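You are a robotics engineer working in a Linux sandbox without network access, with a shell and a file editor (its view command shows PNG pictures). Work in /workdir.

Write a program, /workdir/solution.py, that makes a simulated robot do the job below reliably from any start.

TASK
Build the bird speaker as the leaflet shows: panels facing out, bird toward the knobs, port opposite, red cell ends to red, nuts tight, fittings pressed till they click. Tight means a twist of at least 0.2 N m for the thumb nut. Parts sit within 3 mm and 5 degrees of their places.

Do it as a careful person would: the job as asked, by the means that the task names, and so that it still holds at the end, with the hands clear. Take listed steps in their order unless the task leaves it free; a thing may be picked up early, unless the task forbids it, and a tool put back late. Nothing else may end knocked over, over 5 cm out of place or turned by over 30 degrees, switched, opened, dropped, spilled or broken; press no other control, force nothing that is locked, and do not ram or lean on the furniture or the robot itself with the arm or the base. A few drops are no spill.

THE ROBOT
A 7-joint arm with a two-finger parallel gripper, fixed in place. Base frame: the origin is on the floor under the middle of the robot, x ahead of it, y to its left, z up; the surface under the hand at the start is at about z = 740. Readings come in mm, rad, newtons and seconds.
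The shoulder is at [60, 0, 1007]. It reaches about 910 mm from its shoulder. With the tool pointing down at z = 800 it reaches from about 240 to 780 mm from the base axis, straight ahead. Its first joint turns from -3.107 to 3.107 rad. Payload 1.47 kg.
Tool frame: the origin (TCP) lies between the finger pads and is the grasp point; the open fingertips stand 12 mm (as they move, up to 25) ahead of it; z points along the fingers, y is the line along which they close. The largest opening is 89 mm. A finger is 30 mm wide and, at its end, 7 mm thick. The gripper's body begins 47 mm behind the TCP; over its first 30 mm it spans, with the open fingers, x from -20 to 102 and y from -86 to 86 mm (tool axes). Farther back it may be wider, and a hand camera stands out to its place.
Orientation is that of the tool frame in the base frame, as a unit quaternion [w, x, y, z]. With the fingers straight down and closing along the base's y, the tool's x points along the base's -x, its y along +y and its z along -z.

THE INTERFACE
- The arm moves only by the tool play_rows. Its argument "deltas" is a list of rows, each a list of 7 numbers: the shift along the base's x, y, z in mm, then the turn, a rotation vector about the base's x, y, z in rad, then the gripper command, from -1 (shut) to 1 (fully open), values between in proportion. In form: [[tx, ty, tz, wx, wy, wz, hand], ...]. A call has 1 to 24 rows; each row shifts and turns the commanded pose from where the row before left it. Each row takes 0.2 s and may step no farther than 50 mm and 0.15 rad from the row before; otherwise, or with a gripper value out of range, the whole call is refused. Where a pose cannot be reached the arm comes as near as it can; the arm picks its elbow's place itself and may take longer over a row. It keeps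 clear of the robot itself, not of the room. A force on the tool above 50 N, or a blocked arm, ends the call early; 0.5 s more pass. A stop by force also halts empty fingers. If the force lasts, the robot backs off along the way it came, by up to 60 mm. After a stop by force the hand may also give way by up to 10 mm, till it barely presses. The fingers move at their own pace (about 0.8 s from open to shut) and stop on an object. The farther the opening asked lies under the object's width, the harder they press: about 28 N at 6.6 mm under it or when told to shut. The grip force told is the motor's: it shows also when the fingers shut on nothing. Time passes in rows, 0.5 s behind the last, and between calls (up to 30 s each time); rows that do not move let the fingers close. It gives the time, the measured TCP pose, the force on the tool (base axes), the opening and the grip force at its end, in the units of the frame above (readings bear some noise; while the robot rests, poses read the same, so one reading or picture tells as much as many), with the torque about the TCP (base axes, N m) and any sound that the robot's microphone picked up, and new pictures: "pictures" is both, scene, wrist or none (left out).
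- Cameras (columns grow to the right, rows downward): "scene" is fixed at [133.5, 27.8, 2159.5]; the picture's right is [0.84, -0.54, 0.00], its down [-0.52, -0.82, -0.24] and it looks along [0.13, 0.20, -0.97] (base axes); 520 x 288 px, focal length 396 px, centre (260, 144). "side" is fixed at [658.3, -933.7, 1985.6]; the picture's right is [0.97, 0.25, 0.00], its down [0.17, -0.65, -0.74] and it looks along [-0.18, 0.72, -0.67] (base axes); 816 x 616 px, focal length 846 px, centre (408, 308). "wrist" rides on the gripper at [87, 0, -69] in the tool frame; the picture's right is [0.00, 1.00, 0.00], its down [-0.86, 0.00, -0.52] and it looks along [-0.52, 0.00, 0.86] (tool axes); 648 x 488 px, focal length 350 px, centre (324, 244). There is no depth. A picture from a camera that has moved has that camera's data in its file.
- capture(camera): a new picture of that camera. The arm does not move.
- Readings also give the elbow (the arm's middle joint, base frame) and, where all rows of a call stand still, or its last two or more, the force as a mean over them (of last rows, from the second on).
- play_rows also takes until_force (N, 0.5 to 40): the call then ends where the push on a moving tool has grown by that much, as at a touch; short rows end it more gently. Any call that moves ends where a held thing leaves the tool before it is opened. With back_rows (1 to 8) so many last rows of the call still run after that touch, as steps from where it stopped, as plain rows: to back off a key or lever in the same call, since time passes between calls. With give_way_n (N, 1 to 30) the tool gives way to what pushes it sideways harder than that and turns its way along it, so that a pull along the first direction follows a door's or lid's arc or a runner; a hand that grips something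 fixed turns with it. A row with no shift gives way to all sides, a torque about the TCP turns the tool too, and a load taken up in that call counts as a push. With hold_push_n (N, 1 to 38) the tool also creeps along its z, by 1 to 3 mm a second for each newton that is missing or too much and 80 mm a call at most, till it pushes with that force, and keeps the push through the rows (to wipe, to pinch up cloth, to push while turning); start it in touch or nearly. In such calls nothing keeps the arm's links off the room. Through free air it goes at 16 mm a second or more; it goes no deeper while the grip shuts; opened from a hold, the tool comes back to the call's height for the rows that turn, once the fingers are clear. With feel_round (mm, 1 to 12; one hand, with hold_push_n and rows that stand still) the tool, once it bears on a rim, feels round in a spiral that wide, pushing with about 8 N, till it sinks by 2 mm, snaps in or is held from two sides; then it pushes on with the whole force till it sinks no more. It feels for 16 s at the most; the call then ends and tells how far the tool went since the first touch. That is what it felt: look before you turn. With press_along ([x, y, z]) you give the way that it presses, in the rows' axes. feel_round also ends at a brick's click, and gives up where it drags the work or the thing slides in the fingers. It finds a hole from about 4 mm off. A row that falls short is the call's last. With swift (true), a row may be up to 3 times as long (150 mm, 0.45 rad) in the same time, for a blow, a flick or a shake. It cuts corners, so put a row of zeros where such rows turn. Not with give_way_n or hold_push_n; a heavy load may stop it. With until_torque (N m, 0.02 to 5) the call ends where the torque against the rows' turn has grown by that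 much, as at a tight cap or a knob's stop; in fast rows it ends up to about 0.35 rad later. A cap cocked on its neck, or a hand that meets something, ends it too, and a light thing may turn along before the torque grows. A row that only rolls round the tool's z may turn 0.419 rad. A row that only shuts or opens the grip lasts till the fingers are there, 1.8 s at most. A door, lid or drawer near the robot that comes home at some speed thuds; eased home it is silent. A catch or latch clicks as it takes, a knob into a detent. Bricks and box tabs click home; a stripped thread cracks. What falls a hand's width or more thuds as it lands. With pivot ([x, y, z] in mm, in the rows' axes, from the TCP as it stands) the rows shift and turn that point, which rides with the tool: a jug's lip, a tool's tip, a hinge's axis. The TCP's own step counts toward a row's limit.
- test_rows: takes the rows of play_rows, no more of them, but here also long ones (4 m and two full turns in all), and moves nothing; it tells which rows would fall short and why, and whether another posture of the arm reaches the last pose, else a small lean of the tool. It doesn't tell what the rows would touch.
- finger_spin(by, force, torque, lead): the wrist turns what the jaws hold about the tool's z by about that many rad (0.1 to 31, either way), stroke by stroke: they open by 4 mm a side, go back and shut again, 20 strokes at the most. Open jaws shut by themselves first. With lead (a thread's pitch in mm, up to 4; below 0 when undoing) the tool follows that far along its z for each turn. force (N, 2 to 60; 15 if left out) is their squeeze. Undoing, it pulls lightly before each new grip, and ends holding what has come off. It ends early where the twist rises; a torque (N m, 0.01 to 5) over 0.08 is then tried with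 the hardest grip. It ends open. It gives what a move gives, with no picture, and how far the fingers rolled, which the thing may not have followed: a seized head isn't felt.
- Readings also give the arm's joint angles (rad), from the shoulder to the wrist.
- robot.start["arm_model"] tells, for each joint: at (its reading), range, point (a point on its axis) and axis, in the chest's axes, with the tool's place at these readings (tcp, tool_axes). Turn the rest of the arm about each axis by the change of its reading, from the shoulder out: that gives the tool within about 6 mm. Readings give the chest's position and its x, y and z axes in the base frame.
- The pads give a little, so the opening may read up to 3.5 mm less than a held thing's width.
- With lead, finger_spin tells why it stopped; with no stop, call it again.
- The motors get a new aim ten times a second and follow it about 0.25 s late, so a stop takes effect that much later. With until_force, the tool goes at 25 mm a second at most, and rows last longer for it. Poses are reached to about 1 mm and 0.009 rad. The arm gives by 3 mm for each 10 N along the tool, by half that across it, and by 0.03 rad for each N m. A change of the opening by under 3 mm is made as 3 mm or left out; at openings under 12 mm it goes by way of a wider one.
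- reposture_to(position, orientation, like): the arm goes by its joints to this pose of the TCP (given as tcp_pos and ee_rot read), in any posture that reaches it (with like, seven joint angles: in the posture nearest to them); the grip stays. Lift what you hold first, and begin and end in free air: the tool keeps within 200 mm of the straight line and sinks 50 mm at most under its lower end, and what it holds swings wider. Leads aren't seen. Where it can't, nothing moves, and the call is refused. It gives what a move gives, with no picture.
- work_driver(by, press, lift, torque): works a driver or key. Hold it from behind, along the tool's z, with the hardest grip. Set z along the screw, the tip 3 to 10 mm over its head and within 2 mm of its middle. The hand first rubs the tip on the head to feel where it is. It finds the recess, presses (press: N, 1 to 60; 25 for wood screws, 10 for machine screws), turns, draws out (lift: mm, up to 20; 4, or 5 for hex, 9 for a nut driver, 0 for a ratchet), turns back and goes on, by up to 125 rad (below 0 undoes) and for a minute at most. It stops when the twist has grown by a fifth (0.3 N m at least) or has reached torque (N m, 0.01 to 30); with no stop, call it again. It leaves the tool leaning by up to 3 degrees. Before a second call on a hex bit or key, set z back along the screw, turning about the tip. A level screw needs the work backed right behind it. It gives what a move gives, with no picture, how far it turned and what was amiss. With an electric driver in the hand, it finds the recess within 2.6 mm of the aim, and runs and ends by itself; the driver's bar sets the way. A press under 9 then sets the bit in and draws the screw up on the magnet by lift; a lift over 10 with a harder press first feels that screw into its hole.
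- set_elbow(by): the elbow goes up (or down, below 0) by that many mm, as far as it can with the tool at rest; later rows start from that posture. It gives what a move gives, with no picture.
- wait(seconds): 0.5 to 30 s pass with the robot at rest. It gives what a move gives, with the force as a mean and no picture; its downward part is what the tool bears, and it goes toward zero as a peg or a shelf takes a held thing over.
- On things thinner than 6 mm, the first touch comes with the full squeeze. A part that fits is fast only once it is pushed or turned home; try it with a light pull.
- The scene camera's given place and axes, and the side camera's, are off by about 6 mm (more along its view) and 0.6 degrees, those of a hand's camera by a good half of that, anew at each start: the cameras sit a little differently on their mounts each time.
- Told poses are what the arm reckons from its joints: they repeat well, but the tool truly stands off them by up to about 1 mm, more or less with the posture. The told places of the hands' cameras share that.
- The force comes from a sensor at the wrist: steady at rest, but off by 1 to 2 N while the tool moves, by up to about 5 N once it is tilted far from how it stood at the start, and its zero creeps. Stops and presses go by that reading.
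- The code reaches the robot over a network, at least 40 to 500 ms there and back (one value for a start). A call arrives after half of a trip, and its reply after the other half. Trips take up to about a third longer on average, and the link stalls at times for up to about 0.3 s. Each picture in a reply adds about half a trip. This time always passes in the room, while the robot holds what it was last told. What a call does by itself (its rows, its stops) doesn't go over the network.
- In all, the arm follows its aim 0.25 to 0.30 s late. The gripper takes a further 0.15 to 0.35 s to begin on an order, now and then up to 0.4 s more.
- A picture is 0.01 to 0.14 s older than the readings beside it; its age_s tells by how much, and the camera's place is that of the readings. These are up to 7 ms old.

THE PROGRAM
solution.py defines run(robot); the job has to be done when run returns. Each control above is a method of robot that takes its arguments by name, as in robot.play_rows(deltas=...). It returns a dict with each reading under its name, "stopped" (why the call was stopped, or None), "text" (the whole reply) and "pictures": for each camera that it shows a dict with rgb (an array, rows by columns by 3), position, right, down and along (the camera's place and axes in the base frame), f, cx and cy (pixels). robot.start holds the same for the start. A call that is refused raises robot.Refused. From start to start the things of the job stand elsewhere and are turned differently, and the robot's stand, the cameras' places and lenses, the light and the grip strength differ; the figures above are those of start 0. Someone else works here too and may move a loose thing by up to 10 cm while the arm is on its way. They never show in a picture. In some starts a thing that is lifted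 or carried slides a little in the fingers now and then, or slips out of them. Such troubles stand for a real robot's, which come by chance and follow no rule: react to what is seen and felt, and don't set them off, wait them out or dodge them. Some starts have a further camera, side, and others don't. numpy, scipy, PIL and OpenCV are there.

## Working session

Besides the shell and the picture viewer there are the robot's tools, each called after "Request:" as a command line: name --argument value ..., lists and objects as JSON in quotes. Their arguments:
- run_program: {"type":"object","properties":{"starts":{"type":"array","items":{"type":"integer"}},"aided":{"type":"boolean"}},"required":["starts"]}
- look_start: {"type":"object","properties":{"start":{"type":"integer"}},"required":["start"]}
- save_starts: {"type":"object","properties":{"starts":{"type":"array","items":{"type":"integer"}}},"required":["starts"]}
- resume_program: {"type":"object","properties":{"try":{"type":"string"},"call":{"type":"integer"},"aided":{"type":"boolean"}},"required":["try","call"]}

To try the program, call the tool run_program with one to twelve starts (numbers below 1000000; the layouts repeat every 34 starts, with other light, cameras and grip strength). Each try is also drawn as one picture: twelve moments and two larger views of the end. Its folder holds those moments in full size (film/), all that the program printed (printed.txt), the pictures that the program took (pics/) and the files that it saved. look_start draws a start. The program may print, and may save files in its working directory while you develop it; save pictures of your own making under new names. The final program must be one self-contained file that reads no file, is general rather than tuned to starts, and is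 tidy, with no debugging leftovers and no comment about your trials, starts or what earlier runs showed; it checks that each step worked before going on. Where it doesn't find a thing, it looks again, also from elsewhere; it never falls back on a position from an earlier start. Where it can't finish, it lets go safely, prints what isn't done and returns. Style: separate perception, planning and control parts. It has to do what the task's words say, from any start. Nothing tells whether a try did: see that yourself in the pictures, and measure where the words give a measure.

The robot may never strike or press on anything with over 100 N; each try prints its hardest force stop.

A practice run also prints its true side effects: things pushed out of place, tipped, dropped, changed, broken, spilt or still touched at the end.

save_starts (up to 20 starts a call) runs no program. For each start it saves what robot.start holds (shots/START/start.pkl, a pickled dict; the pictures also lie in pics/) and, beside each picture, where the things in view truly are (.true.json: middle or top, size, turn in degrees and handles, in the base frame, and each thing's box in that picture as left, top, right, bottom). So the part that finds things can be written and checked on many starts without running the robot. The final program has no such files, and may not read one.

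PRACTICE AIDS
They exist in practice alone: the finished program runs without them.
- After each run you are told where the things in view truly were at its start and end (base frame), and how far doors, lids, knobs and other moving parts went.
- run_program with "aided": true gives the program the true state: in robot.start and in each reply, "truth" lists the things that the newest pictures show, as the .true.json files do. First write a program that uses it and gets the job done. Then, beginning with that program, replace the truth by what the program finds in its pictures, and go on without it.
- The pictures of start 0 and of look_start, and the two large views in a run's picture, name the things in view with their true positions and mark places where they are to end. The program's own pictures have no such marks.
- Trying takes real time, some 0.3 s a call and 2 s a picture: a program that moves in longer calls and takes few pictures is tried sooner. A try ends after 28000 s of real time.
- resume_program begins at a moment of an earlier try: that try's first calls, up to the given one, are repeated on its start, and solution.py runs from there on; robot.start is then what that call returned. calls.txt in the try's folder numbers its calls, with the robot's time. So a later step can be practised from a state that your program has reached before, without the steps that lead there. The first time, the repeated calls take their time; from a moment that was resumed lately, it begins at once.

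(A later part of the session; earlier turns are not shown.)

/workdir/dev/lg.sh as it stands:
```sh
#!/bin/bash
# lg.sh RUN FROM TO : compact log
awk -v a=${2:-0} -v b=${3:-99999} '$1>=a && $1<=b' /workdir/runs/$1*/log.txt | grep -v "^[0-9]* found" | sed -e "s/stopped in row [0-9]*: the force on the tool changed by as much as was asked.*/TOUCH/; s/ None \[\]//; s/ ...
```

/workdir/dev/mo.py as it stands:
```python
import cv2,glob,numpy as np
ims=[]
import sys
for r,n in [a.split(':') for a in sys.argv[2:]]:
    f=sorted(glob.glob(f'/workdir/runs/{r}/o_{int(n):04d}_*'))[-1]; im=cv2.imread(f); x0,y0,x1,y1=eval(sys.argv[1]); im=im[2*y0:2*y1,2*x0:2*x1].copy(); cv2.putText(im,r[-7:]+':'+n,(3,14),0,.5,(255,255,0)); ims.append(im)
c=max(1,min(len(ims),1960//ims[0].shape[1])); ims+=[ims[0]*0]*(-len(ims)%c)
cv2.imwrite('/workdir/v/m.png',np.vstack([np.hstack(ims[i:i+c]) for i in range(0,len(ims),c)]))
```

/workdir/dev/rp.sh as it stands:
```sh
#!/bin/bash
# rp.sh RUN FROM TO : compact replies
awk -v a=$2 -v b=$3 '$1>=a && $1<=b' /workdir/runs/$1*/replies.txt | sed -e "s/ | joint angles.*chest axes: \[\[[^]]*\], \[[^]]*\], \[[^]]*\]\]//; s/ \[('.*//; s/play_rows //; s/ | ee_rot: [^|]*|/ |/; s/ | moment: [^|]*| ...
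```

View /workdir/v/m.png

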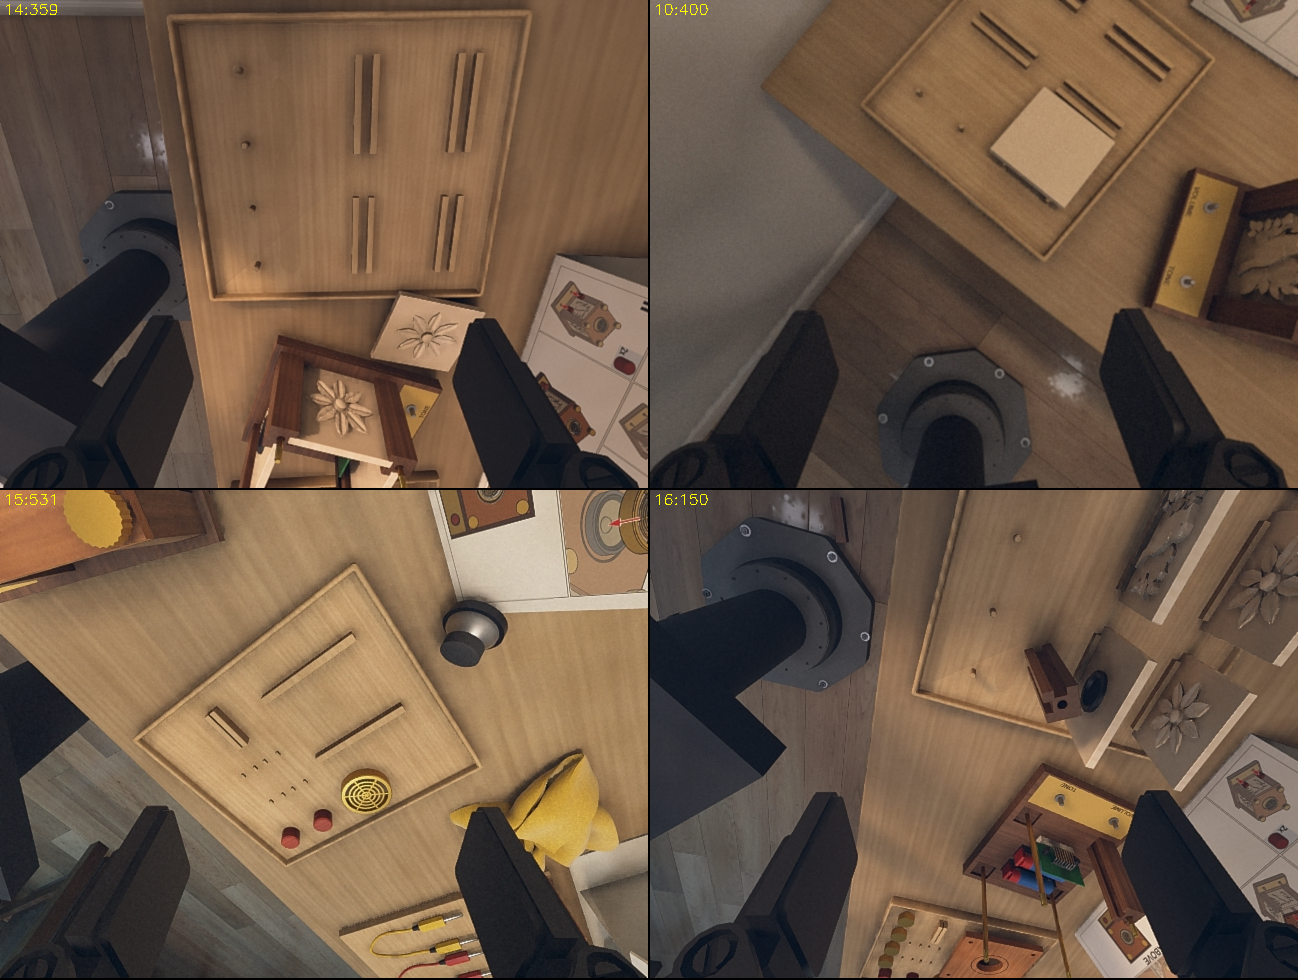

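```bash
cd /workdir; a=$(grep -n "===== 10" runs/021_start10/log.txt | cut -d: -f2 | cut -d' ' -f1); W=130 dev/lg.sh 021_start10 $a 402 | grep -v -E "^[0-9]+ (plinth|panel) " | head -60
```

```text
311 seated 0.82 0.67 [-0.0 0.0 0.6 | -1 1 3]
311 ===== 10 rosette panel t 581.10
313 slot 0.79 [-1.2 0.6 0.0 | -0 -0 4]
314 spot 0.70 0.91 [-0.8 -0.3 0.0 | -8 0 0]
314 plan 5.02 4.49 0.12 0.75
315 spot 0.84 0.86 [0.0 1.4 -0.0 | 19 0 -1]
319 grip 8.00 27.30 [0.7 0.1 0. ] [-0.1 -0.1 -0.2 | -2 -2 -5]
321 held 0.79 [-1.4 0.0 1.2 | -0 35 0]
322 held 0.74 [-3.3 -0.0 0.4 | -0 67 0]
325 aimed [-0.0 0.2 10.3 | -4 -0 1] [0.3 0.1 0.1] c3 w8.0
326 down [-0.2 0.7 3.2 | 0 4 -1] [0.2 0.5 1.6] c3 w8.0 row 8: the force on the tool changed by as much a
327 held 0.60 [-3.3 -0.1 0.3 | -0 69 0]
327 measured [-0.6 0.4 3.3 | -1 6 -1] [0.4 0.4 1.7] c3 w8.0
327 SETBACK the panel does not go in None
336 slot 0.75 [2.2 -6.9 -0.0 | -0 -0 3]
337 held 0.82 [-3.6 -0.1 5.7 | 0 99 -0]
338 held 0.81 [-3.8 0.0 5.9 | 1 102 -1]
344 aimed [-0.2 0.3 9.2 | 2 4 -0] [-0.2 -0.1 0.3] c3 w8.0
345 down [-1.0 0.9 8.4 | 1 8 2] [-0.1 -0.4 1.3] c3 w8.0 row 5: the force on the tool changed by as much a
346 held 0.82 [-3.6 -0.1 5.7 | 1 104 -2]
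346 measured [-1.6 0.6 8.9 | 0 12 2] [-0.1 -0.1 1.6] c3 w8.0
346 SETBACK the panel does not go in None
355 slot 0.78 [0.1 -0.8 -0.0 | -0 -0 1]
356 held 0.81 [-6.2 0.0 11.7 | 1 107 -1]
357 held 0.80 [-6.4 0.0 11.8 | 1 108 -2]
362 aimed [0.3 0.3 9.2 | 1 -3 -2] [0. 0.2 0. ] c3 w8.0
363 down [-0.5 0.7 8.1 | 3 7 -4] [-0.2 0.2 0.2] c3 w8.0 row 5: the force on the tool changed by as much a
364 held 0.82 [-6.0 -0.1 11.2 | 2 110 -3]
364 measured [-0.8 -0.0 9.4 | 0 2 -2] [0. 0.4 1.6] c3 w8.0
365 round [-0.5 -0.1 3.5 | -0 10 -2] [ 0.3 -0.5 3.6] c3 w8.0
366 down [-0.2 0.7 0.6 | 3 7 -3] [0.4 0.1 1.5] c3 w8.0 row 4: the force on the tool changed by as much a
370 press [-0.1 0.0 0.4 | 2 6 -0] [-1.4 -0.2 7.8] c3 w8.0
376 spot 0.55 0.00 [-6.6 12.6 0.2 | -156 -0 -3]
376 plan 1.97 1.47 0.06 0.25
377 spot 0.26 0.01 [2.0 -0.1 0.0 | -4 0 -7]
377 SETBACK the panel is not where it was seen [262.47 643.06 746.46]
384 seated 0.37 0.00 [-0.1 -0.0 1.9 | 6 5 5]
384 lacking ['panel']
389 hint panel 0.21 [398.88 683.26 746.3 ]
392 hint panel 0.16 [644.07 472.2 746.29]
395 lacking ['panel']
400 hint panel 0.18 [425.56 668.56 746.29]
```

```bash
cd /workdir; for r in 5 17; do a=$(grep "===== 15" runs/021_start$r/log.txt | cut -d' ' -f1); W=150 dev/lg.sh 021_start$r $a 999 | head -16; done; a=$(grep "===== 9" runs/021_start0/log.txt | cut -d' ' -f1); W=130 dev/lg.sh 021_start0 $a $((a+28)) | grep -v -E "^[0-9]+ (plinth|panel) "
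```

```text
569 plinth 0.77 [-0.0 -0.0 -0.4 | 0 0 0]
569 seated 0.74 0.91 [0.1 -0.2 0.6 | 2 1 0]
569 ===== 15 thumb nut t 1770.70
569 plan 5.33 0.00 0.00 0.00
570 spot 0.77 0.33 [0.0 -0.3 -0.0 | -0 0 -0]
574 grip 25.50 28.20 [ 0.1 -0.1 -0.2] [0.4 -0.2 -0.2 | 0 -4 -8]
576 held 0.64 [-0.9 -0.1 0.2 | -0 31 0]
576 plinth 0.75 [-0.1 0.2 -0.3 | -0 0 -2]
577 held 0.58 [-0.8 -0.1 0.2 | -0 28 0]
577 plinth 0.76 [0.4 0.2 -0.3 | -0 0 0]
585 aimed [-0.5 -0.3 11.4 | -0 -6 -2] [0.4 0.1 0. ] c6 w25.5 stops so far: 1
586 down [0.1 -0.3 6.0 | -1 -4 1] [ 0.3 -0.4 0.5] c6 w25.5 stops so far: 1 row 5: the force on the tool changed by as much a
588 press [-0.0 -0.3 6.0 | 3 -3 1] [2. 2.8 3.8] c6 w25.5 stops so far: 1
590 spin 18.68 False [-0.96 -0.15 30.79] 39.20 None
592 spin 15.88 False [ 0.15 -0.28 29.29] 38.10 None
602 SETBACK the arm does not get to its place None
446 plinth 0.65 [-0.1 0.1 -0.1 | -0 0 0]
446 seated 0.69 0.91 [-0.3 -0.2 1.0 | 2 -6 0]
446 ===== 15 thumb nut t 1480.70
446 plan 4.42 0.00 0.00 0.00
447 spot 0.50 0.91 [-0.5 0.1 0.0 | -0 0 0]
451 grip 26.00 28.00 [-0.1 0.3 0.4] [0.2 -0.3 0.1 | 0 -4 -1]
454 held 0.56 [-0.1 0.0 -0.4 | -0 1 -0]
454 plinth 0.63 [-0.2 -0.6 0.1 | -0 0 -3]
455 held 0.35 [-12.9 -0.0 -10.0 | -0 212 0]
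455 plinth 0.62 [0.1 0.0 0.1 | -0 0 -0]
455 SETBACK the thumb nut has slid too far in the fingers None
460 plinth 0.65 [0.1 0.3 0.2 | -0 0 2]
461 held 0.59 [0.5 -0.3 -1.3 | -0 30 -0]
462 held 0.54 [0.5 0.0 -1.1 | 0 30 0]
467 aimed [-0.0 0.2 21.5 | -5 -2 -3] [ 0. 0.2 -0.1] c6 w26.0
468 down [1.2 -0.3 1.0 | -4 -5 -3] [0.3 0. 0.6] c6 w26.0 row 13: the force on the tool changed by as much 
271 seated 0.85 0.68 [0.0 0.0 1.0 | -2 2 -1]
271 ===== 9 rosette panel t 518.70
273 spot 0.74 0.91 [0.5 -0.8 0.1 | -1 0 -2]
273 plan 0.10 0.00 0.00 0.00
274 spot 0.66 0.64 [0.5 0.2 -0.1 | 2 -0 2]
278 grip 7.90 28.20 [0. 0.3 0.2] [-0.3 0.4 -0.6 | 0 -0 3]
280 held 0.81 [0.8 0.1 -0.0 | -2 0 2]
281 held 0.85 [0.8 0.1 -0.1 | -4 -0 2]
285 aimed [-0.3 -0.1 95.7 | -4 3 -1] [-0.2 -0.3 0.1] c3 w7.9
286 down [-0.3 0.1 93.2 | -1 3 -1] [-0.2 -0.3 0. ] c3 w7.9 row 5: the force on the tool changed by as much a
287 held 0.89 [0.9 0.0 -0.1 | -5 0 2]
287 measured [-0.7 0.2 93.5 | -2 3 -2] [-0.2 -0.2 0. ] c3 w7.9
287 SETBACK the panel does not go in None
294 held 0.88 [0.9 0.0 -0.2 | -4 1 2]
295 held 0.88 [0.9 0.0 -0.1 | -4 -0 2]
298 aimed [-0.3 -0.0 96.2 | -1 1 6] [ 0.1 -0.2 -0.2] c3 w7.9
```

```bash
cd /workdir; dev/rp.sh 021_start5 589 606 | cut -c1-230; grep -E "^(589|59[0-9]) " runs/021_start5/replies.txt | grep -o "joint angles: [^|]*| elbow: [^|]*" | head -12; grep -h -B3 "oddly" runs/021_start8/log.txt | cut -c1-110; python3 dev/mo.py 170,170,480,420 021_start17:454 021_start17:455 021_start10:336 021_start5:577
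```

```text
589 {} 2 rows [ 0.3 0.46 0.45 0. -0. -0. ] hand -1.00 -> t: 1803.6 | [374.8, 592.5, 903.1] | force: [0.2, 0.1, 2.1] | width: 25.5 | gf: 27.7 | stops so far: 1
590 finger_spin {'by': 31.0, 'force': 15, 'torque': 0.3, 'lead': 1.0} -> t: 1868.3 | [374.2, 592.7, 900.3] | force: [0.0, -0.1, -0.8] | mean force: [0.53, -0.32, -0.86] | width: 39.2 | gf: 0.0 | stops so far: 1 | fingers rolled: 1
591 {} 2 rows [ 0.42 -0.88 1.61 0.02 -0.03 0. ] hand -0.12 -> t: 1869.4 | [374.7, 591.6, 901.7] | force: [0.2, 0.4, -1.0] | width: 39.2 | gf: 0.1 | stops so far: 1
592 finger_spin {'by': 31.0, 'force': 15, 'torque': 0.3, 'lead': 1.0} -> t: 1931.6 | [374.4, 591.6, 898.8] | force: [0.2, 0.2, -1.1] | mean force: [0.15, 0.08, -1.15] | width: 38.1 | gf: 0.1 | stops so far: 1 | fingers rolled: 15.
593 {} 24 rows [ 0.1 0.1 0.26 0.01 -0.04 2.84] hand -0.14 -> t: 1937.2 | [374.1, 591.5, 899.2] | force: [0.1, 0.0, -0.8] | width: 38.1 | gf: 0.0 | stops so far: 1
594 {} 24 rows [ 0.1 0.1 0.26 -0. -0.02 2.85] hand -0.14 -> t: 1942.7 | [374.6, 591.6, 898.9] | force: [0.1, 0.1, -1.1] | width: 38.1 | gf: 0.1 | stops so far: 1
595 {} 6 rows [ 0.02 0.02 0.05 -0. -0. 0.59] hand -0.14 -> t: 1945.2 | [372.3, 591.7, 898.3] | force: [0.1, 0.1, -0.8] | width: 38.1 | gf: 0.1 | stops so far: 1
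596 {} 2 rows [2.32 0.12 1.08 0.01 0.01 0.07] hand -0.14 -> t: 1946.1 | [371.5, 592.4, 898.2] | force: [0.1, 0.0, -1.2] | width: 38.1 | gf: 0.1 | stops so far: 1
597 {} 2 rows [ 3.12 -0.58 1.18 0.01 0.01 0.07] hand -0.14 -> t: 1947.2 | [371.7, 593.0, 899.1] | force: [0.1, 0.0, -0.7] | width: 38.1 | gf: 0.1 | stops so far: 1
598 {} 2 rows [ 2.92 -1.18 0.28 0.01 0.02 0.07] hand -0.14 -> t: 1948.1 | [370.6, 593.5, 898.5] | force: [0.0, 0.3, -1.1] | width: 38.1 | gf: 0.1 | stops so far: 1
599 {} 2 rows [ 4.02 -1.68 0.88 0.01 0.02 0.07] hand -0.14 -> t: 1949.0 | [370.6, 593.5, 898.4] | force: [0.1, 0.1, -0.8] | width: 38.1 | gf: 0.1 | stops so far: 1
600 {} 2 rows [ 4.02 -1.68 0.98 0.01 0.02 0.06] hand -0.14 -> t: 1949.9 | [370.6, 593.5, 898.4] | force: [0.0, 0.0, -0.9] | width: 38.1 | gf: 0.0 | stops so far: 1
601 {} 2 rows [ 4.02 -1.68 0.98 0.01 0.02 0.06] hand -0.14 -> t: 1950.8 | [369.9, 594.0, 898.5] | force: [-0.1, 0.1, -0.9] | width: 38.1 | gf: 0.1 | stops so far: 1
602 {} 2 rows [ 4.72 -2.18 0.88 0.02 0.02 0.06] hand -0.14 -> t: 1951.7 | [369.8, 594.1, 899.7] | force: [-0.2, 0.2, -1.1] | width: 38.1 | gf: 0.1 | stops so far: 1
603 {'uf': 7.0} 8 rows [ 0. 0. 30.64 0. 0. 0. ] hand -0.14 -> t: 1954.0 | [370.6, 593.7, 930.1] | force: [0.1, -0.1, -1.3] | width: 38.1 | gf: 0.0 | stops so far: 1
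604 {} 1 rows [ 0. 0. 0. -0. 0. -0.] hand -0.14 -> t: 1954.9 | [370.4, 593.7, 929.6] | force: [0.1, -0.1, -1.2] | mean force: [0.08, -0.07, -1.16] | width: 38.1 | gf: 0.0 | stops so far: 1
605 P 17 rows [-56.5 -54.54 100.72 0.04 0.01 -1.78] hand -0.14 -> t: 1959.0 | [312.8, 539.6, 1031.1] | force: [0.2, 0.3, -1.0] | width: 38.1 | gf: 0.0 | stops so far: 1
606 P 14 rows [ -44.96 -162.62 -40.47 0.88 0.03 -1.19] hand -0.14 -> t: 1962.8 | [267.0, 377.4, 989.9] | force: [0.1, 0.0, -1.1] | width: 38.1 | gf: 0.1 | stops so far: 1
joint angles: [-1.59, -1.07, 2.075, 0.955, 0.866, 1.531, -0.323] | elbow: [111.1, 268.1, 1126.0] 
joint angles: [-1.543, -1.239, 1.721, 0.929, 1.216, 1.689, 2.583] | elbow: [104.1, 281.0, 1095.0] 
joint angles: [-1.485, -1.234, 1.7, 1.018, 1.216, 1.642, 2.553] | elbow: [88.2, 282.2, 1097.9] 
joint angles: [-1.471, -1.232, 1.702, 1.047, 1.227, 1.627, 2.723] | elbow: [84.0, 281.9, 1098.0] 
joint angles: [-1.494, -1.114, 1.913, 1.061, 1.018, 1.515, -0.084] | elbow: [88.9, 274.0, 1121.0] 
joint angles: [-1.595, -0.984, 2.215, 1.045, 0.738, 1.421, -2.836] | elbow: [108.0, 260.0, 1142.9] 
joint angles: [-2.004, -0.785, 3.056, 1.101, 0.052, 1.258, -3.067] | elbow: [166.1, 220.2, 1177.1] 
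joint angles: [-2.002, -0.785, 3.056, 1.1, 0.052, 1.26, -3.065] | elbow: [166.1, 220.2, 1177.1] 
joint angles: [-1.997, -0.791, 3.053, 1.091, 0.047, 1.265, -3.06] | elbow: [165.0, 221.0, 1175.8] 
joint angles: [-1.995, -0.792, 3.053, 1.089, 0.047, 1.267, -3.058] | elbow: [164.9, 222.2, 1176.0] 
joint angles: [-1.995, -0.791, 3.053, 1.091, 0.047, 1.267, -3.067] | elbow: [164.8, 220.8, 1175.8] 
627 plinth 0.60 [-0.0 -0.2 -0.3 | 0 -0 1]
628 held 0.34 [-0.1 0.1 0.1 | -0 -5 0]
628 plinth 0.54 [-0.1 -0.7 -0.3 | 0 -0 -1]
628 SETBACK the knob lies oddly in the hand None
--
634 plinth 0.59 [-0.1 -0.8 -0.3 | 0 -0 0]
635 held 0.32 [-0.1 -0.0 0.1 | -0 -6 0]
635 plinth 0.53 [-0.2 -0.3 -0.4 | 0 0 -0]
635 SETBACK the knob lies oddly in the hand NoneTraceback (most recent call last):
  File "/workdir/dev/mo.py", line 5, in <module>
    f=sorted(glob.glob(f'/workdir/runs/{r}/o_{int(n):04d}_*'))[-1]; im=cv2.imread(f); x0,y0,x1,y1=eval(sys.argv[1]); im=im[2*y0:2*y1,2*x0:2*x1].copy(); cv2.putText(im,r[-7:]+':'+n,(3,14),0,.5,(255,255,0)); ims.append(im)
      ~~~~~~~~~~~~~~~~~~~~~~~~~~~~~~~~~~~~~~~~~~~~~~~~~~~~~~~~^^^^
IndexError: list index out of range
```

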